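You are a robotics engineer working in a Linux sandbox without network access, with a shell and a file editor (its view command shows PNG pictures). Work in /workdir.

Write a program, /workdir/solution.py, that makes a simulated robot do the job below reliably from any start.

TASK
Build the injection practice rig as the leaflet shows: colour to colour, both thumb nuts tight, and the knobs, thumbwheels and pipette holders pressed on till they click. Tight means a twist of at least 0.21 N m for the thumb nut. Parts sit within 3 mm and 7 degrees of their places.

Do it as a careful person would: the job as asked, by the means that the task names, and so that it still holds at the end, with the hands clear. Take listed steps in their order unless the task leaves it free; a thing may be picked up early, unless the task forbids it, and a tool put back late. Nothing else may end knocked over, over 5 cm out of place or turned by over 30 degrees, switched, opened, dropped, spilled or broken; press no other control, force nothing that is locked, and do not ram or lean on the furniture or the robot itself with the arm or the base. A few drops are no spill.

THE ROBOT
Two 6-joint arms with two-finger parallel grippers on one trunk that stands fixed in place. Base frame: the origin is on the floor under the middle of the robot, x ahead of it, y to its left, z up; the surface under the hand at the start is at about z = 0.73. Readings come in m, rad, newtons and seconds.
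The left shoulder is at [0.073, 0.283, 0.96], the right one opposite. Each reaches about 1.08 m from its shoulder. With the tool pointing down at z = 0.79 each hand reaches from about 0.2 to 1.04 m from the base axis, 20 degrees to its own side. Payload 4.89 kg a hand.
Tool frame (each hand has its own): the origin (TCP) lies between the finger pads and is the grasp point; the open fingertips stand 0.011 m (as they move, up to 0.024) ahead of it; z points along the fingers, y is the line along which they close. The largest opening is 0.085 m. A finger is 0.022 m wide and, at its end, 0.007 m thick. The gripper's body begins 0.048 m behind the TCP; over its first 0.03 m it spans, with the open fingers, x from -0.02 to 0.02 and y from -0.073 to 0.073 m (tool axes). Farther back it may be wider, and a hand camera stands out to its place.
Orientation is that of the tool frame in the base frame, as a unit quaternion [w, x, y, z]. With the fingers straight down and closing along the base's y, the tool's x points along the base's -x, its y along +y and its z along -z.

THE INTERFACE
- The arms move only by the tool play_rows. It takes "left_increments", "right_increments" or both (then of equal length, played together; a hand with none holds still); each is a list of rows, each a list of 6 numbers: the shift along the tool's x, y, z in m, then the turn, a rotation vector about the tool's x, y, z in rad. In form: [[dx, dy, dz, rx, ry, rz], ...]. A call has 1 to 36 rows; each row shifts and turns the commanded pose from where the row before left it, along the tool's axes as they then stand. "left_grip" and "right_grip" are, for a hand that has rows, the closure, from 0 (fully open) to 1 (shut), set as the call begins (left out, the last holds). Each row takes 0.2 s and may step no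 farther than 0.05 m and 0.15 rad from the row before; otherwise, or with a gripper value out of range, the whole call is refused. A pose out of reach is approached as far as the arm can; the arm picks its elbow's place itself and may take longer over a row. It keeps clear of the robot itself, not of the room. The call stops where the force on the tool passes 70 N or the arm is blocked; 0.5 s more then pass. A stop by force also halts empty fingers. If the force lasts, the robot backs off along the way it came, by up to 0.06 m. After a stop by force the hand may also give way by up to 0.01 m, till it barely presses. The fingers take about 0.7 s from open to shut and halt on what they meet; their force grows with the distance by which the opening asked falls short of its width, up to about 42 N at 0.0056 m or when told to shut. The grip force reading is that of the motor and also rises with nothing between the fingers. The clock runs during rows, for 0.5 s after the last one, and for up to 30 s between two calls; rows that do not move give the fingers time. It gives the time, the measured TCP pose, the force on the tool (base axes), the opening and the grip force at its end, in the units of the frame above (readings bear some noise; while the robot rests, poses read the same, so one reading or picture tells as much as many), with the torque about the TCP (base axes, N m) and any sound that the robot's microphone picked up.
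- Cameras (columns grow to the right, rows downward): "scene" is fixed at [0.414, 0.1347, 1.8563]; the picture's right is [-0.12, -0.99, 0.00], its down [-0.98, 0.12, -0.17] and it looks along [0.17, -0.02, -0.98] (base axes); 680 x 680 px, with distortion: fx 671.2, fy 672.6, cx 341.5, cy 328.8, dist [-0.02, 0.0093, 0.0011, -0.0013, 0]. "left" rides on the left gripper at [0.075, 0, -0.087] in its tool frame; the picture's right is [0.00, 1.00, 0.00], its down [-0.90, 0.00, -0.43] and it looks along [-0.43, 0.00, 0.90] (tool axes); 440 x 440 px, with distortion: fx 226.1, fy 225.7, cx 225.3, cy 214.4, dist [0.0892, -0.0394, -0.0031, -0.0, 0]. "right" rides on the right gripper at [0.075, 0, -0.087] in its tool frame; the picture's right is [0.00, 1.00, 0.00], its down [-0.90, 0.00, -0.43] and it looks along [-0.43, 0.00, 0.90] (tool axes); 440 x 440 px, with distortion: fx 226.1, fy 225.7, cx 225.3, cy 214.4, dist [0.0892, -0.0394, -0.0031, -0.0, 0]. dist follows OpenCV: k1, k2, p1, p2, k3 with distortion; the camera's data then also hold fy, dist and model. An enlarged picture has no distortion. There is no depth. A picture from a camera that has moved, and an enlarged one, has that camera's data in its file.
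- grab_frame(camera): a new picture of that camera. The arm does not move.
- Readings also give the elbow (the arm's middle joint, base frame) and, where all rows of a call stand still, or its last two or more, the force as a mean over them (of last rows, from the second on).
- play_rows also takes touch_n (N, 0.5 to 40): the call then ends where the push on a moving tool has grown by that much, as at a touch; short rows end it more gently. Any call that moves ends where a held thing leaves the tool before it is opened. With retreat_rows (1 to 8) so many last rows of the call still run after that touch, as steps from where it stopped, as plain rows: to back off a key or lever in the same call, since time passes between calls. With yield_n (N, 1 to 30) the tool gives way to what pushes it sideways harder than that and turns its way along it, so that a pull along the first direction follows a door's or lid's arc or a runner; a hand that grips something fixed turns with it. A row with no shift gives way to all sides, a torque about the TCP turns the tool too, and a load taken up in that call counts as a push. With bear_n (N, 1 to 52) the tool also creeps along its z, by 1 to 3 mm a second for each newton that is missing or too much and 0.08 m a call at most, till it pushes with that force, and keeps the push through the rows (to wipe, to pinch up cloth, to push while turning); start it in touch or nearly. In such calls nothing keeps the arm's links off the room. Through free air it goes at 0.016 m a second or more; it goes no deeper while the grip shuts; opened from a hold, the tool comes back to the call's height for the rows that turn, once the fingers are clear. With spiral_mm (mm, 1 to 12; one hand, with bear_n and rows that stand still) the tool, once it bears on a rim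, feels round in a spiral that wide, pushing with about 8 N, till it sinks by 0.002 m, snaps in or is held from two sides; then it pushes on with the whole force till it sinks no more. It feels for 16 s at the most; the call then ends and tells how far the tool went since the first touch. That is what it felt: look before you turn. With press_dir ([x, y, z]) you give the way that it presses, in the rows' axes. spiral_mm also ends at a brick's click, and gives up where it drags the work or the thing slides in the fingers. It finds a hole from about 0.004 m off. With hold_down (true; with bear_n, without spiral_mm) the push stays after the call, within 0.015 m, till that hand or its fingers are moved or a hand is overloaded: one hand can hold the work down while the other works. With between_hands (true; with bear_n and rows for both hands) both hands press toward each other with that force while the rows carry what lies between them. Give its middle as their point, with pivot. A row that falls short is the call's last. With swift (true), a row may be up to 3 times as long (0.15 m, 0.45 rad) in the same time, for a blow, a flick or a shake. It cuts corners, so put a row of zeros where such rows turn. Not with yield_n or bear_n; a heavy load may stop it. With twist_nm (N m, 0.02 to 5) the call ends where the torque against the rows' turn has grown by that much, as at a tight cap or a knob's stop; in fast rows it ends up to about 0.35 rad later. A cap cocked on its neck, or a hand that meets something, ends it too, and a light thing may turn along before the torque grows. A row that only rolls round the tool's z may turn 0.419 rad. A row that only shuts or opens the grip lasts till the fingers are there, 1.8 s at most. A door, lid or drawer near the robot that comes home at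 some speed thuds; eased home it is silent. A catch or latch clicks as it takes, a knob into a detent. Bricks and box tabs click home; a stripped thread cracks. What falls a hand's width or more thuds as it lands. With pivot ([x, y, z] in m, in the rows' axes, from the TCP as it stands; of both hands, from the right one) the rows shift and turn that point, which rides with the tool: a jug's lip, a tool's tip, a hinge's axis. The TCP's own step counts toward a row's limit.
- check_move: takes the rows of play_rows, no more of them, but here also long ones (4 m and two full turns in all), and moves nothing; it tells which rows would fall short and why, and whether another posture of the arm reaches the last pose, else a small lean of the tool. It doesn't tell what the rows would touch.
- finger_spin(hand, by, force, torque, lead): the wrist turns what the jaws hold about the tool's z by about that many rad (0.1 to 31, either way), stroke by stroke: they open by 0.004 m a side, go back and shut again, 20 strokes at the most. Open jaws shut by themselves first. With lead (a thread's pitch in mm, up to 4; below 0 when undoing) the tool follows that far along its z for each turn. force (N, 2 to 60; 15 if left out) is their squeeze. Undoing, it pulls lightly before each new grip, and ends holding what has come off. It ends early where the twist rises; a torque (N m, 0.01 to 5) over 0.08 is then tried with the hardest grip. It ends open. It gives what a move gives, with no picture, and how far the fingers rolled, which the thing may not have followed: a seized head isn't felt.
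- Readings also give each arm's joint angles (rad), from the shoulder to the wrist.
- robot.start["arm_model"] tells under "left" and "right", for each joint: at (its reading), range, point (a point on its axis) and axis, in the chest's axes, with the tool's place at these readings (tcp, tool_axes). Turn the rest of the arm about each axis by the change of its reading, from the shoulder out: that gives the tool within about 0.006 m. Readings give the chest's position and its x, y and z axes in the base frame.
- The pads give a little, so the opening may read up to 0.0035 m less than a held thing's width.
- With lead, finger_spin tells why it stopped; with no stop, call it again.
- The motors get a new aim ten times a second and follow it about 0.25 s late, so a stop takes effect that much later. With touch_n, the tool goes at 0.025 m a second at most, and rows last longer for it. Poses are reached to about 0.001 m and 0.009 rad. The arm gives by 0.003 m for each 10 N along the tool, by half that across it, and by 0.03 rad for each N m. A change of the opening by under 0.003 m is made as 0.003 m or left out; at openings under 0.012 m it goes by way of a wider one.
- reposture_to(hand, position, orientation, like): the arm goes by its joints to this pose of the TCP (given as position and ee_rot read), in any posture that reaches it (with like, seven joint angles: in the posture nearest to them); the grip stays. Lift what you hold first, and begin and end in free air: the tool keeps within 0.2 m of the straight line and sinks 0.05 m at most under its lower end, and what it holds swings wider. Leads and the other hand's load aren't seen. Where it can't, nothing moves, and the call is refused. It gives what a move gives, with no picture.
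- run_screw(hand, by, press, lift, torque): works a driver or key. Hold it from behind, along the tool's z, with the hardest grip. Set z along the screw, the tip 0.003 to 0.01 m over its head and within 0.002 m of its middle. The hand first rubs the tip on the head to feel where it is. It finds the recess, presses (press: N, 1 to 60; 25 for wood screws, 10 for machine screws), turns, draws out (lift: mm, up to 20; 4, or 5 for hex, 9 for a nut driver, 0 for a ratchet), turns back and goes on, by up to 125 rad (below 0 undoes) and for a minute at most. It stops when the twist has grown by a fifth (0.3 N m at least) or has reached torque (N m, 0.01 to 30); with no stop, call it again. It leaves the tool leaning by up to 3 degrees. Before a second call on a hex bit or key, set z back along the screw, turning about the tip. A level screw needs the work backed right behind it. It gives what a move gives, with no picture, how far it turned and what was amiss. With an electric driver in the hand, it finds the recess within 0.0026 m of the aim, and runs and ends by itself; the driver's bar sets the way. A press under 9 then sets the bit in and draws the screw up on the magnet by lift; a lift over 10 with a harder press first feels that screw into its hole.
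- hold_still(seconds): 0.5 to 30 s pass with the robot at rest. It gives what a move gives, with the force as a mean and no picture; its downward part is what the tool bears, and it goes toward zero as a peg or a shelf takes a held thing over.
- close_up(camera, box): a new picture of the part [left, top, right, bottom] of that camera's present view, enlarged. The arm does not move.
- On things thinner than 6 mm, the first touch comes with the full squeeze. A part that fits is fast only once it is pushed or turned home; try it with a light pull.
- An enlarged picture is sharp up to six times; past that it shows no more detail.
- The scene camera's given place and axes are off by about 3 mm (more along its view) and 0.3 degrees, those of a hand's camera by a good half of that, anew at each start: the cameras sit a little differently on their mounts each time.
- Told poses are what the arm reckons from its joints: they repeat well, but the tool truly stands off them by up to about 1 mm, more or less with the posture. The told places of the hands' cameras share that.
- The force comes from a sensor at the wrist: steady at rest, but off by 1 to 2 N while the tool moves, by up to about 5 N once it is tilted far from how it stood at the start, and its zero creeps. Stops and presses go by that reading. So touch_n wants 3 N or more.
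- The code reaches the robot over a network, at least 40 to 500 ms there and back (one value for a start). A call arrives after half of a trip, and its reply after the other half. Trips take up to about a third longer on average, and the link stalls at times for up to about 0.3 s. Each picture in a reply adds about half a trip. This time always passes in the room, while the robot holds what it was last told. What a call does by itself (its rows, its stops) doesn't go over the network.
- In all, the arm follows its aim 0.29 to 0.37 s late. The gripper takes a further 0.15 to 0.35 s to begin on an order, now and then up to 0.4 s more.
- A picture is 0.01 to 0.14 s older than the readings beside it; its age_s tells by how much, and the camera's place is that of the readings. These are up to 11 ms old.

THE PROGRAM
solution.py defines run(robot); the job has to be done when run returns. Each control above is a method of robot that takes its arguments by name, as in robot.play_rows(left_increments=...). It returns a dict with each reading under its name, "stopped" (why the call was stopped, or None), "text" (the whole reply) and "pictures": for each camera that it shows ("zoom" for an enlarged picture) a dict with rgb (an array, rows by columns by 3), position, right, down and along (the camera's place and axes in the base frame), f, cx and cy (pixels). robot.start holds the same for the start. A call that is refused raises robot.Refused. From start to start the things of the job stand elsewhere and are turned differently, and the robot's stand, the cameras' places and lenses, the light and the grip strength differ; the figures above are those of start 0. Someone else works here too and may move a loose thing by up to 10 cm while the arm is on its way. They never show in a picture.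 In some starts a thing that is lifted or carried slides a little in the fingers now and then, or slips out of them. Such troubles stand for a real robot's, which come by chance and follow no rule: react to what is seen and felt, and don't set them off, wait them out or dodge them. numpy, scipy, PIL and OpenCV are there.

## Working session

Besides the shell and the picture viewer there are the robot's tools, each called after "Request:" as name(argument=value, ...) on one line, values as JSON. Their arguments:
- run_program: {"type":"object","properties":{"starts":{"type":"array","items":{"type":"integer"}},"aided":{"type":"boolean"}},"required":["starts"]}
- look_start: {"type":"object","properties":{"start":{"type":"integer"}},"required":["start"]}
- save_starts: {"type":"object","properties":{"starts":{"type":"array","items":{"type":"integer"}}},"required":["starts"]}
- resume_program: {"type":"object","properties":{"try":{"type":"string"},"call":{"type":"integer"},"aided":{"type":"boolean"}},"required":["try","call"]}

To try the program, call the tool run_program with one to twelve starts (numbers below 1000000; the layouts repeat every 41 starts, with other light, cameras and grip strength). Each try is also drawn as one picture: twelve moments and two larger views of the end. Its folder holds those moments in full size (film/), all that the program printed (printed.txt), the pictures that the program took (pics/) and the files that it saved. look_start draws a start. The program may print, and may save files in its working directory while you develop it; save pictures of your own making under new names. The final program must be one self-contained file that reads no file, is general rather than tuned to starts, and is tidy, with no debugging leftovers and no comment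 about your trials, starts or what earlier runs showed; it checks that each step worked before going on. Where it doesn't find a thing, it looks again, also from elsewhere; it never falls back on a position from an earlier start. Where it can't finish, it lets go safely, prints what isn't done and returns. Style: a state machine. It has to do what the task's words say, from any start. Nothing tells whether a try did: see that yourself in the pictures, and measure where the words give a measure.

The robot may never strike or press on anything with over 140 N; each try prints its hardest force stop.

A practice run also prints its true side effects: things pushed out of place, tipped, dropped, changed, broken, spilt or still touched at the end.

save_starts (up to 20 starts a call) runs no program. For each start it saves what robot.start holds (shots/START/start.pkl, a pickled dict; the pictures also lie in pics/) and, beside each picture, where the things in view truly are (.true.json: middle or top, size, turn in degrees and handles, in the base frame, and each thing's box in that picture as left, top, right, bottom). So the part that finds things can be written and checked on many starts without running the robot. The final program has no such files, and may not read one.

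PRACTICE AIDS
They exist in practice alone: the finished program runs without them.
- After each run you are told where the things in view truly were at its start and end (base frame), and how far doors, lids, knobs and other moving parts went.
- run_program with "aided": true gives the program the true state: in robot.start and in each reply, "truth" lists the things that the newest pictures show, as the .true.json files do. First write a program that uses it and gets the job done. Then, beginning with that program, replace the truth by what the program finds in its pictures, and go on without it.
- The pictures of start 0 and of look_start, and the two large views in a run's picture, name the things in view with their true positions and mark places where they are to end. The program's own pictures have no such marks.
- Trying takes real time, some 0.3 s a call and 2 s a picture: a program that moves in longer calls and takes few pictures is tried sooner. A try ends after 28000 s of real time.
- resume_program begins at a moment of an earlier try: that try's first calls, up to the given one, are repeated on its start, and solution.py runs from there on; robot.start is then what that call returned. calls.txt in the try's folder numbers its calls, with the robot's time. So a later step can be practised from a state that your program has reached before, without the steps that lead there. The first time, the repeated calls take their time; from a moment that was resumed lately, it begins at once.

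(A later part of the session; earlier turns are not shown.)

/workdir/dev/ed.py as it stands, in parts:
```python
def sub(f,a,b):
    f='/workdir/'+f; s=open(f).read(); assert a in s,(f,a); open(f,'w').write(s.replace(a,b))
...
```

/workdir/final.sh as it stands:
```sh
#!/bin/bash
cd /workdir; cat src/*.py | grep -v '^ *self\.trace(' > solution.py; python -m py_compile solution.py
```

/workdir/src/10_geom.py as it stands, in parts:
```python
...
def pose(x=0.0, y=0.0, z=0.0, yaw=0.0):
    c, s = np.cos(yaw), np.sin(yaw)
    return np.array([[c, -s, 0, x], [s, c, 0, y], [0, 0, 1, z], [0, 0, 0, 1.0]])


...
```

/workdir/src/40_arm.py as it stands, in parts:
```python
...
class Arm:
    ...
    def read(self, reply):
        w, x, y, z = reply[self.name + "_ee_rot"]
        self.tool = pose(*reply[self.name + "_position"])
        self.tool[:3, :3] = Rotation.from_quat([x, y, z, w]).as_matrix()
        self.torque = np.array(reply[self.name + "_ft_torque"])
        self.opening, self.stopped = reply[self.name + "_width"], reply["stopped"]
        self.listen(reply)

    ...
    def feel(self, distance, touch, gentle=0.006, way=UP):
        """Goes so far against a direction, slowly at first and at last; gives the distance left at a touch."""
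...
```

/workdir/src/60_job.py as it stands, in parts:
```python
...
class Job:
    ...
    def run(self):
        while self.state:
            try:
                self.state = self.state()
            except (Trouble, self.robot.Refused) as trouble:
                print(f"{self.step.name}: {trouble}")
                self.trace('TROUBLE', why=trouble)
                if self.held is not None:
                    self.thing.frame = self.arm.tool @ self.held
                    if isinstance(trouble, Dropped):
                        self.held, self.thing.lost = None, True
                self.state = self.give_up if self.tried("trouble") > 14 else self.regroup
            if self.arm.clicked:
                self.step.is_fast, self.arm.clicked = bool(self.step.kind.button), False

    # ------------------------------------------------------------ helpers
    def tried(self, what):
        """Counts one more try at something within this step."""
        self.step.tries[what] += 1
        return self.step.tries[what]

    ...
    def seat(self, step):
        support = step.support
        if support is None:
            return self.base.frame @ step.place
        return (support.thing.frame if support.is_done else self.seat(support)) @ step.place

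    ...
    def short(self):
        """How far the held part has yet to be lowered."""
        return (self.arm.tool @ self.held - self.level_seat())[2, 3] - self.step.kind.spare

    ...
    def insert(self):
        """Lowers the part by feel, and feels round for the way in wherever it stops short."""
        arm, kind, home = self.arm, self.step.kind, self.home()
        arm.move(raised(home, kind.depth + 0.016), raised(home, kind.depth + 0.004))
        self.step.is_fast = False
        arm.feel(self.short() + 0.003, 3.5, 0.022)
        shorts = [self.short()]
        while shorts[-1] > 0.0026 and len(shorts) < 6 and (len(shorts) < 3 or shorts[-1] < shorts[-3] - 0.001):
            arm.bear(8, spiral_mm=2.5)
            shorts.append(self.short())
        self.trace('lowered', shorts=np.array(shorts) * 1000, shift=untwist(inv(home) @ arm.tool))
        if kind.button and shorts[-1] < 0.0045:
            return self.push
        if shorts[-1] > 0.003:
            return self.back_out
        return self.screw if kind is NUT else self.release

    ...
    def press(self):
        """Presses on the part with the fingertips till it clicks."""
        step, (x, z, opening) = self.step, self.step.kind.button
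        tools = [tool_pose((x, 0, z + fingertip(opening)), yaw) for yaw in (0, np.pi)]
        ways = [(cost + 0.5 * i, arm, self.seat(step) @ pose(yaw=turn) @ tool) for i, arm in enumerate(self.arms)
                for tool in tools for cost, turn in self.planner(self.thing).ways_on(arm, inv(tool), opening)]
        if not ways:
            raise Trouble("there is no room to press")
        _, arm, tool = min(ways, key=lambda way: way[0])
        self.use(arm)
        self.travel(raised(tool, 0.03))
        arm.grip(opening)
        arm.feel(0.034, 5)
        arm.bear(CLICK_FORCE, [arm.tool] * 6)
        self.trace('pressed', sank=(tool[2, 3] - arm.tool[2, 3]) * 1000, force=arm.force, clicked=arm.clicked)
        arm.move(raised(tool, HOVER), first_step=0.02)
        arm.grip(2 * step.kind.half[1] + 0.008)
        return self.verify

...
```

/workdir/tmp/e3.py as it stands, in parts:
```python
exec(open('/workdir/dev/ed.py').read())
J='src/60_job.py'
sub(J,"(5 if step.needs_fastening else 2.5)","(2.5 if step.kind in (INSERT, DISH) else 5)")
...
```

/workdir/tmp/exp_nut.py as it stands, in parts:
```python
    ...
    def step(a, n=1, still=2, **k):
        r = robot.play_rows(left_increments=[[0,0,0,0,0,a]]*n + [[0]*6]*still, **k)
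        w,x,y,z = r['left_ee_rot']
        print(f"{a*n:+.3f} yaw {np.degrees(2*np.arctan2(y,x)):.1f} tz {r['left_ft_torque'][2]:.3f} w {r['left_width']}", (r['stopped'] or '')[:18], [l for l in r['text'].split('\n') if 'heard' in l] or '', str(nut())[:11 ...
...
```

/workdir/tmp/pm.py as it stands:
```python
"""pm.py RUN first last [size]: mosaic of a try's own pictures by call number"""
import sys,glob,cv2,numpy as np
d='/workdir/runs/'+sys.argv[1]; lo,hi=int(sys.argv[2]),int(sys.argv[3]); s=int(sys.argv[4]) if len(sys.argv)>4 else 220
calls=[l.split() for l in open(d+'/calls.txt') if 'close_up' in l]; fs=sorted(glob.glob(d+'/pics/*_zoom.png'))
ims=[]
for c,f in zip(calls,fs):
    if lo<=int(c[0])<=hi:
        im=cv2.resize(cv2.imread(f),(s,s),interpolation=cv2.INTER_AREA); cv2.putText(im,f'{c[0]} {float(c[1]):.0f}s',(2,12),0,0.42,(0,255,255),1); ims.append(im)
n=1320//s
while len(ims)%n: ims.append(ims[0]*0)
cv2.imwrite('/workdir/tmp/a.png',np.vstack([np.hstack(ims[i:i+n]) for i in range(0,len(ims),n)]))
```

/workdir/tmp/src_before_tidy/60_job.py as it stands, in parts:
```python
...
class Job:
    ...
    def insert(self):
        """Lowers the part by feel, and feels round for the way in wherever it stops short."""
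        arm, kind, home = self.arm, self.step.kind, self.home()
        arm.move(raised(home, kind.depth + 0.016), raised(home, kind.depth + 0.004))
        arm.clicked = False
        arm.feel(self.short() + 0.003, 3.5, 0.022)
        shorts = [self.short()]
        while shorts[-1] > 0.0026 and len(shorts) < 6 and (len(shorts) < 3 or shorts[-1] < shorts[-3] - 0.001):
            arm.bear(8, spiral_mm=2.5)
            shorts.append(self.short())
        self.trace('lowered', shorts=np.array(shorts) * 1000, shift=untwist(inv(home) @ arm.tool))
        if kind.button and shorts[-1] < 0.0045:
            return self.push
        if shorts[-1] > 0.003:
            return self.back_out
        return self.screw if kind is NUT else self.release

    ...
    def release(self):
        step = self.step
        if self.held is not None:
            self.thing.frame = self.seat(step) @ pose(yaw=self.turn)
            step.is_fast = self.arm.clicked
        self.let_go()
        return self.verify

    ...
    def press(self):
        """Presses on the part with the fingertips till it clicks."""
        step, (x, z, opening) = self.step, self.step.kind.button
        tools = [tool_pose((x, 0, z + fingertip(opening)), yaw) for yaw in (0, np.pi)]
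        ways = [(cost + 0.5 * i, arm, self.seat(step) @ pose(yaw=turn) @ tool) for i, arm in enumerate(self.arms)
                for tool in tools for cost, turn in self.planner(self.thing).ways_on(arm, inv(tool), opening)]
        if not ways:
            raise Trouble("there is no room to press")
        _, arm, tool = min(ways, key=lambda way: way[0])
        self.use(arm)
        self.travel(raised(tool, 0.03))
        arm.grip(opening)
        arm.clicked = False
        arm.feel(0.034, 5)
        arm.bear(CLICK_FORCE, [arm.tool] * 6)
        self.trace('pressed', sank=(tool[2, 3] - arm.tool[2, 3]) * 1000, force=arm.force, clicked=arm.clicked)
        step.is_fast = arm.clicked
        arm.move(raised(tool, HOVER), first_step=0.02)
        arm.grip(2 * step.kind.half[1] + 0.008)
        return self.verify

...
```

```bash
cd /workdir && python - <<'E'
exec(open('dev/ed.py').read())
v='src/60_job.py'
sub(v,'''self.tried("trouble") > 14 else self.regroup
''','''self.tried("trouble") > 14 else self.regroup
            if self.arm.clicked:
                self.step.is_fast, self.arm.clicked = bool(self.step.kind.button), False
''')
sub(v,'''        arm.clicked = False
        arm.feel(self.short()''','''        self.step.is_fast = False
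        arm.feel(self.short()''')
sub(v,'''        step = self.step
        if self.held is not None:
            self.thing.frame = self.seat(step) @ pose(yaw=self.turn)
            step.is_fast = self.arm.clicked
''','''        if self.held is not None:
            self.thing.frame = self.seat(self.step) @ pose(yaw=self.turn)
''')
sub(v,'''        arm.clicked = False
        arm.feel(0.034, 5)''','''        arm.feel(0.034, 5)''')
sub(v,'''        step.is_fast = arm.clicked
''','')
E
grep -n 'clicked\|is_fast' src/*.py | grep -v trace | cut -c1-150; ./final.sh
awk '$4=="close_up"{if($2-p>14) printf "%s(+%.0f) ", $1, $2-p; p=$2}' runs/038_start36/calls.txt; echo; python tmp/pm.py 038_start36 46 260 110
```

```text
src/40_arm.py:64:        self.clicked = False
src/40_arm.py:82:        self.clicked |= bool(re.search("heard:.*(snap|click)", reply["text"]))
src/60_job.py:13:        self.thing, self.is_fast = None, False
src/60_job.py:65:            if self.arm.clicked:
src/60_job.py:66:                self.step.is_fast, self.arm.clicked = bool(self.step.kind.button), False
src/60_job.py:269:        if height < 0.0025 and (step.is_fast or step.tries["press"] > 1 or not step.needs_fastening):
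src/60_job.py:347:        self.step.is_fast, self.step.tries["press"] = False, 0
src/60_job.py:428:        self.step.is_fast = False
src/60_job.py:448:            if arm.clicked or self.short() + self.step.kind.spare < 0.004:
src/60_job.py:491:        self.step.is_fast = twists[-2] > NUT_TWIST + 0.04
src/60_job.py:493:        if not self.step.is_fast:
src/60_job.py:589:                 if step.is_done and step.needs_fastening and not step.is_fast]
51(+39) 89(+17) 101(+17) 115(+16) 126(+17) 134(+15) 146(+15) 186(+14) 213(+23) 226(+28) 237(+19) 288(+99) 345(+121) 385(+17) 403(+19) 415(+15) 421(+20) 451(+17) 457(+20) 463(+16) 469(+15) 475(+15) 482(+17) 489(+16) 495(+14) 501(+15) 507(+19) 513(+15) 522(+19) 534(+15) 541(+17) 555(+16) 566(+16) 572(+16) 578(+21) 584(+15) 590(+18) 602(+20) 614(+15) 626(+17) 633(+16) 639(+18) 659(+15) 681(+34) 
```

View /workdir/tmp/a.png

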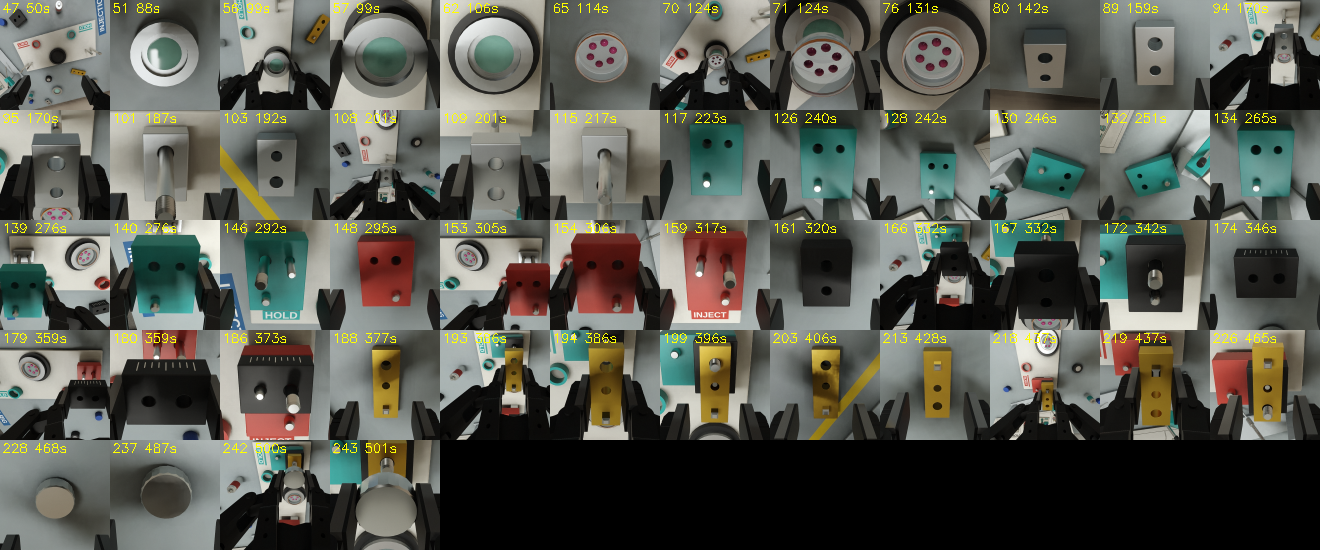

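```bash
cd /workdir && ./final.sh && wc -l solution.py && diff tmp/final_v2.py solution.py; ls; ls tries 2>/dev/null | tail -5
```

```text
2134 solution.py
1623a1624,1625
>             if self.arm.clicked:
>                 self.step.is_fast, self.arm.clicked = bool(self.step.kind.button), False
1973c1975
<         arm.clicked = False
---
>         self.step.is_fast = False
2040d2041
<         step = self.step
2042,2043c2043
<             self.thing.frame = self.seat(step) @ pose(yaw=self.turn)
<             step.is_fast = self.arm.clicked
---
>             self.thing.frame = self.seat(self.step) @ pose(yaw=self.turn)
2070d2069
<         arm.clicked = False
2073d2071
<         step.is_fast = arm.clicked
__pycache__
build.sh
dev
final.sh
pics
runs
shots
solution.py
src
start0
tmp
```

```bash
cd /workdir && cat tmp/pm.py; cat src/60_job.py
```

```text
"""pm.py RUN first last [size]: mosaic of a try's own pictures by call number"""
import sys,glob,cv2,numpy as np
d='/workdir/runs/'+sys.argv[1]; lo,hi=int(sys.argv[2]),int(sys.argv[3]); s=int(sys.argv[4]) if len(sys.argv)>4 else 220
calls=[l.split() for l in open(d+'/calls.txt') if 'close_up' in l]; fs=sorted(glob.glob(d+'/pics/*_zoom.png'))
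ims=[]
for c,f in zip(calls,fs):
    if lo<=int(c[0])<=hi:
        im=cv2.resize(cv2.imread(f),(s,s),interpolation=cv2.INTER_AREA); cv2.putText(im,f'{c[0]} {float(c[1]):.0f}s',(2,12),0,0.42,(0,255,255),1); ims.append(im)
n=1320//s
while len(ims)%n: ims.append(ims[0]*0)
cv2.imwrite('/workdir/tmp/a.png',np.vstack([np.hstack(ims[i:i+n]) for i in range(0,len(ims),n)]))


# ---------------------------------------------------------------- the job

class Step:
    """One part of the leaflet: its kind, the step that it stands on (None for the base) and its place on that."""

    def __init__(self, kind, side, support, x, y, z, yaw=0.0):
        self.kind, self.side, self.support = kind, side, support
        self.place = pose(x * MM, y * MM, z * MM, yaw)
        self.name = kind.name + (f" on the {side} side" if side else "")
        self.needs_fastening = kind is NUT or bool(kind.button)
        self.thing, self.is_fast = None, False
        self.tries, self.failed = collections.Counter(), []

    @property
    def is_done(self):
        return self.thing is not None and self.thing.seated


def leaflet_steps():
    insert = Step(INSERT, None, None, 0, 30, 19)
    rows = []
    for colour, s in SIDES.items():
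        outward = 0 if s > 0 else np.pi
        coarse = Step(COARSE[colour], colour, None, 131 * s, 13, 29)
        gold = Step(GOLD, colour, None, 119 * s, 30, 69, outward)
        barrel = Step(BARREL[colour], colour, None, 70 * s, -42, 15.5)
        rows.append([Step(RISER, colour, None, 130 * s, 30, 15, outward), coarse,
                     Step(FINE, colour, None, 130 * s, 30, 51, outward), gold,
                     Step(NUT, colour, None, 140 * s, 30, 81), Step(KNOB, colour, coarse, 9 * s, -19, 22),
                     Step(HOLDER[colour], colour, gold, -33, 0, 12, np.pi), barrel,
                     Step(WHEEL, colour, barrel, 0, 0, 46)])
    return [insert, Step(DISH, None, insert, 0, 0, 10), *itertools.chain(*zip(*rows))]


NUT_TWIST = 0.21
CLICK_FORCE = 50


class Job:
    """The state machine. Each state is a method that does one thing, checks it, and returns the next state."""

    def __init__(self, robot):
        self.robot = robot
        self.arms = [Arm(robot, "right"), Arm(robot, "left")]
        self.steps = leaflet_steps()
        self.arm, self.step = self.arms[0], self.steps[0]
        self.room = self.base = self.thing = self.grasp = self.held = None
        self.turn, self.inspections = 0.0, 0
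        self.state = self.look_round

    def run(self):
        while self.state:
            try:
                self.state = self.state()
            except (Trouble, self.robot.Refused) as trouble:
                print(f"{self.step.name}: {trouble}")
                self.trace('TROUBLE', why=trouble)
                if self.held is not None:
                    self.thing.frame = self.arm.tool @ self.held
                    if isinstance(trouble, Dropped):
                        self.held, self.thing.lost = None, True
                self.state = self.give_up if self.tried("trouble") > 14 else self.regroup
            if self.arm.clicked:
                self.step.is_fast, self.arm.clicked = bool(self.step.kind.button), False

    # ------------------------------------------------------------ helpers

    def tried(self, what):
        """Counts one more try at something within this step."""
        self.step.tries[what] += 1
        return self.step.tries[what]

    def use(self, arm):
        """Makes this the working arm, with the other one out of its way."""
        for other in self.arms:
            if other is not arm and norm(other.tool[:3, 3] - other.rest[:3, 3]) > 0.02:
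                self.arm = other
                self.travel(other.rest)
        self.arm = arm
        self.arms = sorted(self.arms, key=lambda other: other is not arm)

    def load(self):
        """Points of the held part in the tool frame, with room for it to sag."""
        skin = apply(self.held, self.thing.kind.shape.skin)
        return np.vstack([skin, skin - 0.007 * self.arm.tool[2, :3]])

    def travel(self, goal, opening=None, lift=()):
        """Goes by a free way, after a slow lift if one is given."""
        arm = self.arm
        but, load = ((), None) if self.held is None else ([self.thing], self.load())
        if opening is not None and opening < arm.opening and self.room.clearance(arm, goal, arm.opening) < 0.01:
            arm.grip(opening)
        start = [arm.tool, *lift][-1]
        corners = Route(self.room, arm, start, goal, max(opening or 0, arm.opening), but, load).corners()
        arm.move(*lift, *corners, opening=opening, first_step=0.015 if lift else 0.048)
        if self.held is not None and arm.opening < self.grasp.width - 0.0035:
            raise Dropped("the fingers are empty")

    def view_from(self, target, distance, yaw, keep_yaw=0.3):
        """Brings a hand's camera over a target; tells whether one can get there."""
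        for arm in self.arms:
            tool = self.room.viewpoint(arm, target, distance, yaw, keep_yaw)
            if tool is not None:
                with contextlib.suppress(NoWay):
                    self.use(arm)
                    self.travel(tool, FULL_OPENING)
                    return True
        return False

    def seat(self, step):
        support = step.support
        if support is None:
            return self.base.frame @ step.place
        return (support.thing.frame if support.is_done else self.seat(support)) @ step.place

    def planner(self, thing):
        seat = self.seat(self.step) if thing is self.step.thing else None
        return Planner(self.room, self.arms, thing, seat, self.step.failed)

    def height_on_seat(self, step):
        """How far a part is from home, if it is in line with its seat."""
        off = inv(self.seat(step)) @ step.thing.frame
        is_level = lean_of(off) < (2.5 if step.kind in (INSERT, DISH) else 5) * DEG
        is_square = step.kind.is_round or abs(yaw_of(off)) < 5 * DEG
        return off[2, 3] if norm(off[:2, 3]) < 0.0028 and is_level and is_square else np.inf

    def level_seat(self):
        """This step's seat with its height taken from the bench: pictures tell heights less well than the arm does."""
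        seat = self.seat(self.step)
        return pose(*seat[:2, 3], BENCH_Z + (inv(self.base.frame) @ seat)[2, 3], yaw_of(seat))

    def home(self):
        """The tool's pose that puts the held part on its seat."""
        return self.level_seat() @ pose(yaw=self.turn) @ inv(self.held)

    def short(self):
        """How far the held part has yet to be lowered."""
        return (self.arm.tool @ self.held - self.level_seat())[2, 3] - self.step.kind.spare

    def shift_base(self, frame):
        change = frame @ inv(self.base.frame)
        for thing in self.room.things:
            if thing.seated:
                thing.frame = change @ thing.frame

    def check_base(self, views):
        """Measures anew where the base stands, since it slides easily."""
        base = find_base_again(views, self.base.frame, self.room.known(self.base))
        self.trace('base', views=views[:1], shape=BASE.shape, blockers=self.room.known(self.base), found=[base], shift=untwist(inv(self.base.frame) @ base.frame))
        if base.merit < 0.6:
            self.shift_base(Survey([*views, self.arm.look()], self.base.frame[:3, 3], 0.3).best(BASE))
            raise Trouble("the base has moved")
        self.shift_base(base.frame)

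    def let_go(self):
        """Opens the fingers and takes them out of the way."""
        arm, grasp = self.arm, self.grasp
        self.held = None
        arm.grip(grasp.width + (0.008 if grasp.spot is None else 0.012))
        arm.move(raised(arm.tool, HOVER), first_step=0.02)

    # ------------------------------------------------------------ states: taking stock

    def look_round(self):
        """Finds the bench, and with it the walls, and the leaflet, before anything moves."""
        size = len(self.robot.start["pictures"]["scene"]["rgb"])
        views = [View(self.robot.close_up(camera="scene", box=[0, 0, size, size])["pictures"]["zoom"])]
        views += [arm.look() for arm in self.arms]
        bench = find_bench(views)
        self.room = Room(bench, find_leaflet(views, bench))
        return self.survey

    def survey(self):
        """Looks over the whole bench, sets the hands' cameras right by the base, and gives each step its part."""
        room, views = self.room, []
        for arm in sorted(self.arms, key=lambda a: a.side):
            self.use(arm)
            strips = (0.47, 0.69) if arm.side > 0 else (-0.19, 0.03, 0.25)
            for x in (0.09, 0.27, 0.45, 0.63):
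                self.view_from(apply(room.bench, [x - 0.07, np.mean(strips), 0]), 0.33, np.pi)
                views += [self.arm.look_at(apply(room.bench, square((x, y, 0.01), 0.13))) for y in strips]
        bench = Survey(views, apply(room.bench, [0.36, 0.28, 0]), 0.56)
        self.base = Thing(BASE, bench.best(BASE), seated=True)
        room.things = [self.base]
        for arm in self.arms:
            self.use(arm)
            close = [self.arm.look_at(self.base.surroundings(0)) for yaw in (110, 180, 250)
                     if self.view_from(self.base.centre, 0.22, yaw * DEG, 3) and self.arm is arm]
            self.base.frame = calibrate(arm, close, BASE.shape, self.base.frame)
            views += close
        room.leaflet = fit(views, LEAFLET.shape, room.leaflet, (5, 8, 0.1, 0.01, 0.01, 1), (8, 5, 3, 2))
        bench = Survey(views, bench.middle, bench.half)
        rack = Thing(RACK, bench.best(RACK, room.known()))
        room.things += [rack, *(Thing(kind, find_racked(views, kind, rack.frame)) for kind in HOLDER.values())]
        wanted = collections.Counter(step.kind for step in self.steps if step.kind not in HOLDER.values())
        found = [(match, kind) for kind, count in wanted.items()
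                 for match in bench.matches(kind, count + 19, room.known())]
        for match, kind in sorted(found, key=lambda f: -f[0].merit):
            skin = apply(match.frame, kind.shape.skin)
            is_apart = min(room.to_things(0.7 * skin + 0.3 * match.centre), room.to_fixtures(skin)) > 0
            if wanted[kind] and match.merit > 0.45 and is_apart:
                wanted[kind] -= 1
                room.things.append(Thing(kind, match.frame))
        room.things += [Thing(kind, pose(*bench.middle), lost=True) for kind in wanted.elements()]
        spare = list(room.things)
        for step in self.steps:
            step.thing = min((thing for thing in spare if thing.kind is step.kind),
                             key=lambda thing: SIDES.get(step.side, 0) * thing.frame[1, 3])
            spare.remove(step.thing)
        self.trace('survey', found=found, missing=[k.name for k in +wanted])
        return self.next_step

    def next_step(self):
        left = [step for step in self.steps if not step.is_done]
        if not left:
            return self.inspect
        self.step = left[0]
        self.thing = next((step.thing for step in left if step.thing.lost), self.step.thing)
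        if self.tried("step") > 24:
            return self.give_up
        return self.search if self.thing.lost else self.plan

    def search(self):
        """Seeks a part round its last place, then patch by patch over the bench; then again, content with less."""
        room, thing, kind = self.room, self.thing, self.thing.kind
        last = np.array([*thing.centre[:2], BENCH_Z])
        patches = apply(room.bench, list(itertools.product(np.arange(0.1, 0.71, 0.2), np.arange(-0.3, 0.71, 0.2), [0])))
        patches = sorted((patch for patch in patches
                          if apply(inv(room.leaflet), patch)[0] < 0.03 or room.to_fixtures(patch[None]) > 0.05),
                         key=lambda patch: norm(patch - last))
        first = tool_angles(self.arm.tool)[0]
        for (yaw, least), middle in itertools.product(((first, 0.65), (first + 2, 0.58)), [last, *patches]):
            views = [self.arm.look_at(square(middle + 0.02 * UP, 0.125))
                     for aim in ((0.06, 0, 0), (-0.1, 0.12, 0), (-0.1, -0.12, 0))
                     if self.view_from(middle + apply(pose(yaw=yaw), aim), 0.22, yaw)]
            matches = find_anyhow(views, kind, middle, 0.125, room.known()) if views else []
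            self.trace('search', views=views, found=matches)
            for _ in range(3):
                matches = [match for match in matches if match.merit > 0.42 and not room.is_taken(match.centre)]
                if matches and self.examine(matches[0].frame, least):
                    return self.next_step
                matches = [match for match in matches
                           if norm(match.centre - matches[0].centre) > 0.025 and match.merit > 0.55]
        return self.give_up

    def examine(self, guess, least=0.58):
        """Looks closely, from three sides, at where the part may be; tells whether it is there."""
        thing, kind, known = self.thing, self.thing.kind, self.room.known(self.thing)
        centre, yaw = apply(guess, kind.shape.middle), tool_angles(self.arm.tool)[0]
        extent = min(norm(kind.shape.skin - kind.shape.middle, axis=1).max(), 0.05) + 0.018
        views = [self.arm.look_at(square(centre, extent)) for turn in (0, 110, -110)
                 if self.view_from(centre, 0.08, yaw + turn * DEG, 1)]
        matches = find_anyhow(views, kind, centre, 0.02, known, [guess]) if views else []
        matches = [match for match in matches if not self.room.is_taken(match.centre, thing)]
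        thing.lost = not matches or matches[0].merit < least or matches[0].extent < 40
        if not thing.lost:
            thing.frame = settled(views, kind, matches[0], known)
        self.trace('examine', views=views, found=matches, blockers=known, lie=thing.frame)
        return not thing.lost

    # ------------------------------------------------------------ states: fetching a part

    def plan(self):
        """Chooses how to take the part, or else a neighbour that is in the way."""
        step, thing = self.step, self.thing
        height = self.height_on_seat(step)
        if height < 0.0025 and (step.is_fast or step.tries["press"] > 1 or not step.needs_fastening):
            return self.accept
        if step.kind.button and height < step.kind.spare + 0.002 and self.tried("press") < 3:
            return self.press
        planner = self.planner(thing)
        self.grasp = planner.direct(thing.frame) or planner.relay()
        skin = np.vstack([apply(frame, thing.kind.shape.skin) for frame in (thing.frame, self.seat(step))])
< truncated lines 287-322 >
...lf.arm.look_at(thing.surroundings(0.012))]
        matches = find_near(views, kind, thing.frame, 0.02, self.room.known(thing))
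        self.trace('approach', views=views, found=matches, blockers=self.room.known(thing))
        if matches[0].merit < 0.55:
            thing.lost = matches[0].merit < 0.3 or not self.examine(matches[0].frame)
            if thing.lost or self.tried("doubt") % 2:
                return self.next_step
            matches[0].frame = thing.frame
        frame = matches[0].frame
        if kind.is_round:
            turn = yaw_of(inv(frame) @ thing.frame)
            grasp.turn_in_part(wrap(6 * turn) / 6)
            frame = frame @ pose(yaw=turn - wrap(6 * turn) / 6)
        thing.frame = frame
        off = untwist(inv(self.arm.tool) @ grasp.backed(frame, HOVER))
        is_as_planned = norm(off[:3]) < 0.008 and norm(off[3:]) < 0.2 and self.planner(thing).way_in(grasp, frame)
        return self.take if is_as_planned else self.next_step

    def take(self):
        arm, grasp, thing = self.arm, self.grasp, self.thing
        tool = thing.frame @ grasp.tool
        self.step.failed.append(tool)
        tips = apply(tool, hand_shape(round(grasp.opening / MM)).skin) @ grasp.way
        clear = min((apply(thing.frame, thing.kind.shape.hulls[0]) @ grasp.way).max() - tips.min() + 0.004, HOVER)
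        arm.move(grasp.backed(thing.frame, clear))
        left = arm.feel((arm.tool[:3, 3] - tool[:3, 3]) @ grasp.way, 6, way=grasp.way)
        if left < 0.003:
            arm.grip(grasp.width - 0.0045 if thing.kind is DISH else 0)
        self.trace('gripped', left=left * 1000)
        if abs(arm.opening - grasp.width) > 0.003:
            thing.lost = True
            arm.grip(grasp.opening)
            arm.move(grasp.backed(thing.frame, HOVER), first_step=0.02)
            return self.search
        self.step.failed.pop()
        self.held = inv(twist(untwist(inv(tool) @ arm.tool) * (1, 0, 1, 0, 1, 0))) @ grasp.held
        self.step.is_fast, self.step.tries["press"] = False, 0
        if grasp.spot is not None:
            return self.set_down
        return self.screw if thing.kind is NUT and self.height_on_seat(self.step) < NUT.depth else self.carry

    def lift(self):
        """The way by which a part that was just taken gets clear of what is round it."""
        arm, load = self.arm, self.load()
        poses = [arm.tool]
        for distance in np.arange(0.02, 0.13, 0.01):
            points, tool = apply(poses[-1], load), pose(*(distance * self.grasp.way)) @ arm.tool
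            is_clear = min(self.room.to_things(points, [self.thing]), points[:, 2].min() - BENCH_Z) > 0.01
            if is_clear or arm.posture(tool) is None:
                break
            poses.append(tool)
        return poses[1:][-1:]

    def set_down(self):
        """Puts the part on a free spot of the bench; unless it was just shifted upright, looks how it lies there."""
        grasp, thing = self.grasp, self.thing
        is_in_doubt = grasp.spot is None or thing.frame[2, 2] < 0.7
        if grasp.spot is None:
            grasp.spot = self.planner(thing).free_spot(grasp)
        if grasp.spot is None:
            raise Trouble("there is no free spot")
        self.travel(raised(grasp.spot @ inv(grasp.held), 0.022), lift=self.lift())
        self.arm.feel(0.024, 4)
        self.trace('set down', left=(self.arm.tool - grasp.spot @ inv(grasp.held))[2, 3] * 1000)
        thing.frame = grasp.spot
        self.let_go()
        if is_in_doubt:
            self.examine(thing.frame)
        return self.next_step

    # ------------------------------------------------------------ states: fitting a part

    def carry(self):
        """Brings the part over its seat; a little aside where it would hide the part that it goes on."""
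        ways = self.planner(self.thing).ways_on(self.arm, self.grasp.held, self.grasp.width + 0.008)
        if not ways:
            return self.set_down
        self.turn = ways[0][1]
        over = raised(self.seat(self.step) @ pose(yaw=self.turn) @ inv(self.held), self.step.kind.depth + 0.025)
        aside = pose(*-0.035 * over[:2, 0]) @ over
        gap = self.room.clearance(self.arm, aside, self.grasp.width, [self.thing], self.load())
        if self.step.support and gap > 0.01:
            over = aside
        self.travel(over, lift=self.lift())
        self.grasp.way = UP
        return self.align

    def align(self):
        """Measures, in the same pictures, how the part sits in the fingers and where its seat is."""
        arm, step, room = self.arm, self.step, self.room
        self.thing.frame = arm.tool @ self.held
        mouth = Thing(step.kind, raised(self.seat(step), step.kind.depth - 2 * step.kind.half[2]))
        views = [arm.look_at(self.base.surroundings(0)),
                 arm.look_at(np.vstack([self.thing.surroundings(0.004), mouth.surroundings(0)]))]
        part = find_held(views[1:], step.kind, arm.tool, self.held)
        self.trace('in hand', views=views[1:], found=[part], shift=untwist(inv(arm.tool) @ part.frame @ inv(self.held)))
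        if part.merit < 0.45:
            return self.set_down
        self.thing.frame, self.held = part.frame, inv(arm.tool) @ part.frame
        self.check_base(views)
        if step.support:
            under = step.support.thing
            frames = [under.frame @ pose(yaw=play * DEG) for play in (0, -2.5, 2.5)]
            match = best_first(refined(views, under.kind, frame, (1, 1, 0.01, 0.01, 0.01, 1.5), room.known(under),
                                       (1.7, 1.2, 0.7, 0.5)) for frame in frames)[0]
            self.trace('support', views=views[1:], shape=under.kind.shape, blockers=room.known(under), found=[match], shift=untwist(inv(under.frame) @ match.frame))
            if match.extent > 35 and match.merit > 0.6:
                under.frame = match.frame
            elif match.extent > 35 and match.merit < 0.25:
                under.seated, under.lost = False, True
                return self.set_down
        return self.insert

    def insert(self):
        """Lowers the part by feel, and feels round for the way in wherever it stops short."""
        arm, kind, home = self.arm, self.step.kind, self.home()
        arm.move(raised(home, kind.depth + 0.016), raised(home, kind.depth + 0.004))
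        self.step.is_fast = False
        arm.feel(self.short() + 0.003, 3.5, 0.022)
        shorts = [self.short()]
        while shorts[-1] > 0.0026 and len(shorts) < 6 and (len(shorts) < 3 or shorts[-1] < shorts[-3] - 0.001):
            arm.bear(8, spiral_mm=2.5)
            shorts.append(self.short())
        self.trace('lowered', shorts=np.array(shorts) * 1000, shift=untwist(inv(home) @ arm.tool))
        if kind.button and shorts[-1] < 0.0045:
            return self.push
        if shorts[-1] > 0.003:
            return self.back_out
        return self.screw if kind is NUT else self.release

    def push(self):
        """Pushes the held part straight down; where it neither clicks nor sinks, feels round and pushes harder."""
        arm, bore = self.arm, apply(self.held, (self.step.kind.button[0], 0, 0))
        for force in (26, 31, 36):
            straight = pose(*(apply(arm.tool, bore) - apply(self.home(), bore))) @ self.home()
            arm.bear(force, arm.course(arm.tool, straight, turn=0.03) + [straight] * 5)
            self.trace('pushed', short=self.short() * 1000, force=arm.force, shift=untwist(inv(self.home()) @ arm.tool))
            if arm.clicked or self.short() + self.step.kind.spare < 0.004:
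                return self.release
            arm.bear(8, spiral_mm=2.5)
        return self.back_out

    def back_out(self):
        """Draws the part off for another go. Where it sticks, or was well on twice, lets go to see how it settles."""
        kind, misses = self.step.kind, self.tried("insert")
        left = self.short() + kind.spare
        if misses % 2 == 0 and left < kind.depth / 2:
            return self.release
        if self.arm.feel(max(kind.depth - left, 0) + 0.008, 7, 0, -UP) > 0.005:
            return self.screw if kind is NUT else self.release
        return self.carry if misses % 2 else self.set_down

    def screw(self):
        """Runs the nut down in strokes with a light grip, till it stiffens."""
        arm, width, seat = self.arm, self.grasp.width, self.seat(self.step)
        axis = (arm.tool if self.held is None else arm.tool @ self.held)[:2, 3]
        place = [*axis, self.level_seat()[2, 3] + 0.0075 + fingertip(width)]
        first, last = self.room.free_arc(arm, place, width + 0.008, [self.thing])
        self.thing.frame, self.held, turned = seat, None, 0.0
        while turned < 70 and self.tried("stroke") < 90:
            begin = arm.posture(arm.tool, 0)[3]
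            is_stiff = not arm.roll(max(last - begin, 0.01), bear_n=4, twist_nm=0.12)
            end = arm.posture(arm.tool, 0)[3]
            turned += end - begin
            self.trace('stroke', turned=turned, z=(arm.tool[2, 3] - place[2]) * 1000, torque=arm.torque[2])
            arm.grip(width + 0.008)
            begin = max(min(end, last - 0.7), first) if is_stiff else first
            arm.roll(begin - end, *[arm.rolled(place, begin)] * 2)
            if is_stiff:
                return self.tighten
            arm.grip(width - 0.0015)
        return self.release

    def tighten(self):
        """Turns the nut on in small steps with the hardest grip; two readings of the twist must show it tight."""
        arm, zero, twists = self.arm, self.arm.torque[2], [0, 0]
        arm.grip(0)
        while len(twists) < 16 and twists[-2] < NUT_TWIST + 0.08:
            arm.play([arm.tool @ pose(yaw=0.05)] * 3)
            twists = sorted([*twists, arm.torque[2] - zero])
        self.step.is_fast = twists[-2] > NUT_TWIST + 0.04
        self.trace('tighten', twists=np.array(twists[2:]) * 100)
        if not self.step.is_fast:
            return self.screw
        print(f"{self.step.name}: tight at {twists[-2]:.2f} N m")
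        return self.release

    def release(self):
        if self.held is not None:
            self.thing.frame = self.seat(self.step) @ pose(yaw=self.turn)
        self.let_go()
        return self.verify

    def verify(self):
        """Looks whether the part sits on its seat; in doubt, from more sides."""
        thing, known = self.thing, self.room.known(self.thing)
        views = [self.arm.look_at(thing.surroundings(0.008))]
        match = refined(views, thing.kind, thing.frame, (1.5, 1.5, 0.3, 0.5, 0.5, 3), known)
        self.trace('verify', views=views, blockers=known, found=[match], shift=untwist(inv(thing.frame) @ match.frame))
        thing.frame = match.frame
        if match.merit < 0.58 or self.height_on_seat(self.step) > 0.0025:
            self.check_base([self.arm.look_at(self.base.surroundings(0))])
            self.examine(match.frame)
        return self.next_step

    def press(self):
        """Presses on the part with the fingertips till it clicks."""
        step, (x, z, opening) = self.step, self.step.kind.button
        tools = [tool_pose((x, 0, z + fingertip(opening)), yaw) for yaw in (0, np.pi)]
        ways = [(cost + 0.5 * i, arm, self.seat(step) @ pose(yaw=turn) @ tool) for i, arm in enumerate(self.arms)
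                for tool in tools for cost, turn in self.planner(self.thing).ways_on(arm, inv(tool), opening)]
        if not ways:
            raise Trouble("there is no room to press")
        _, arm, tool = min(ways, key=lambda way: way[0])
        self.use(arm)
        self.travel(raised(tool, 0.03))
        arm.grip(opening)
        arm.feel(0.034, 5)
        arm.bear(CLICK_FORCE, [arm.tool] * 6)
        self.trace('pressed', sank=(tool[2, 3] - arm.tool[2, 3]) * 1000, force=arm.force, clicked=arm.clicked)
        arm.move(raised(tool, HOVER), first_step=0.02)
        arm.grip(2 * step.kind.half[1] + 0.008)
        return self.verify

    def accept(self):
        """The part is home and fast: from now on it belongs to the rig."""
        thing, seat = self.thing, self.seat(self.step)
        thing.frame = seat @ pose(yaw=yaw_of(inv(seat) @ thing.frame) if thing.kind.is_round else 0)
        thing.seated = True
        return self.next_step

    # ------------------------------------------------------------ states: mishaps and the end

    def regroup(self):
        """Gets the hand into free air, and takes the job up again."""
        arm = self.arm
        if self.held is None:
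            arm.grip(max(arm.opening + 0.006, self.grasp.opening if self.grasp else 0))
        if arm.tool[2, 3] < BENCH_Z + 0.16:
            arm.move(raised(arm.tool, 0.04), first_step=0.015)
        if self.step.thing is None:
            return self.survey if self.room else self.look_round
        if self.held is not None:
            return self.carry if self.grasp.spot is None and self.step.tries["trouble"] % 3 else self.set_down
        return self.search if self.thing.lost else self.next_step

    def inspect(self):
        """Looks once more at all that could have been knocked off since it went on."""
        self.inspections += 1
        loose = [step for step in self.steps if step.kind.depth < 0.02 and step.kind is not NUT]
        for side in (*SIDES, None) if self.inspections < 4 else ():
            group = [step.thing for step in loose if step.side == side]
            box = np.vstack([thing.surroundings(0.004) for thing in group])
            views = [self.arm.look_at(box) for yaw in (150, 210) if self.view_from(box.mean(0), 0.14, yaw * DEG, 1)]
            for thing in group:
                match = refined(views, thing.kind, thing.frame, (1.5, 1.5, 1, 1, 1, 5), self.room.known(thing))
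                self.trace('inspect ' + thing.kind.name, found=[match], shift=untwist(inv(thing.frame) @ match.frame))
                if match.merit < 0.45 and match.extent > 20:
                    thing.seated, thing.lost = False, True
        return self.finish if all(step.is_done for step in self.steps) else self.next_step

    def give_up(self):
        """Puts down what is held, on the bench if it can, or else on what is under it."""
        if self.held is not None:
            with contextlib.suppress(Trouble, self.robot.Refused):
                self.set_down()
        if self.held is not None:
            with contextlib.suppress(Trouble, self.robot.Refused):
                self.arm.feel(self.arm.tool[2, 3] - BENCH_Z, 4)
                self.let_go()
        return self.finish

    def finish(self):
        if self.room:
            with contextlib.suppress(Trouble, self.robot.Refused):
                self.use(None)
        left = [step.name for step in self.steps if not step.is_done]
        left += [step.name + " (pressed, but no click)" for step in self.steps
                 if step.is_done and step.needs_fastening and not step.is_fast]
        print("Not done: " + ", ".join(left) if left else "The rig is built.")


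def run(robot):
    Job(robot).run()
```

```bash
cd /workdir && python tmp/pm.py 038_start36 360 470 165; sed -n 360,400p runs/038_start36/calls.txt | cut -c1-100; ls runs/038_start37; cat runs/038_start37/printed.txt
```

```text
360 767.6 s close_up
361 770.9 s play_rows
362 770.9 s close_up
363 772.3 s play_rows
364 775.0 s play_rows
365 776.4 s play_rows
366 780.4 s play_rows
367 780.5 s close_up
368 780.5 s close_up
369 782.6 s play_rows
370 785.2 s play_rows
371 787.1 s play_rows
372 789.2 s play_rows
373 790.8 s play_rows
374 791.9 s play_rows
375 791.9 s close_up
376 795.0 s play_rows
377 795.0 s close_up
378 797.0 s play_rows
379 797.0 s close_up
380 799.1 s play_rows
381 799.2 s close_up
382 801.3 s play_rows
383 801.3 s close_up
384 818.3 s play_rows
385 818.4 s close_up
386 822.2 s play_rows
387 822.3 s close_up
388 827.0 s play_rows
389 827.1 s close_up
390 837.9 s play_rows
391 838.0 s close_up
392 845.5 s play_rows
393 845.6 s close_up
394 850.3 s play_rows
395 850.3 s close_up
396 864.0 s play_rows
397 864.0 s close_up
398 866.1 s play_rows
399 866.2 s close_up
400 868.3 s play_rows
calls.txt
film
film.png
pics
printed.txt
solution.py
gold arm on the red side: the part slipped out
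thumb nut on the teal side: tight at 0.30 N m
thumb nut on the red side: tight at 0.29 N m
The rig is built.
```

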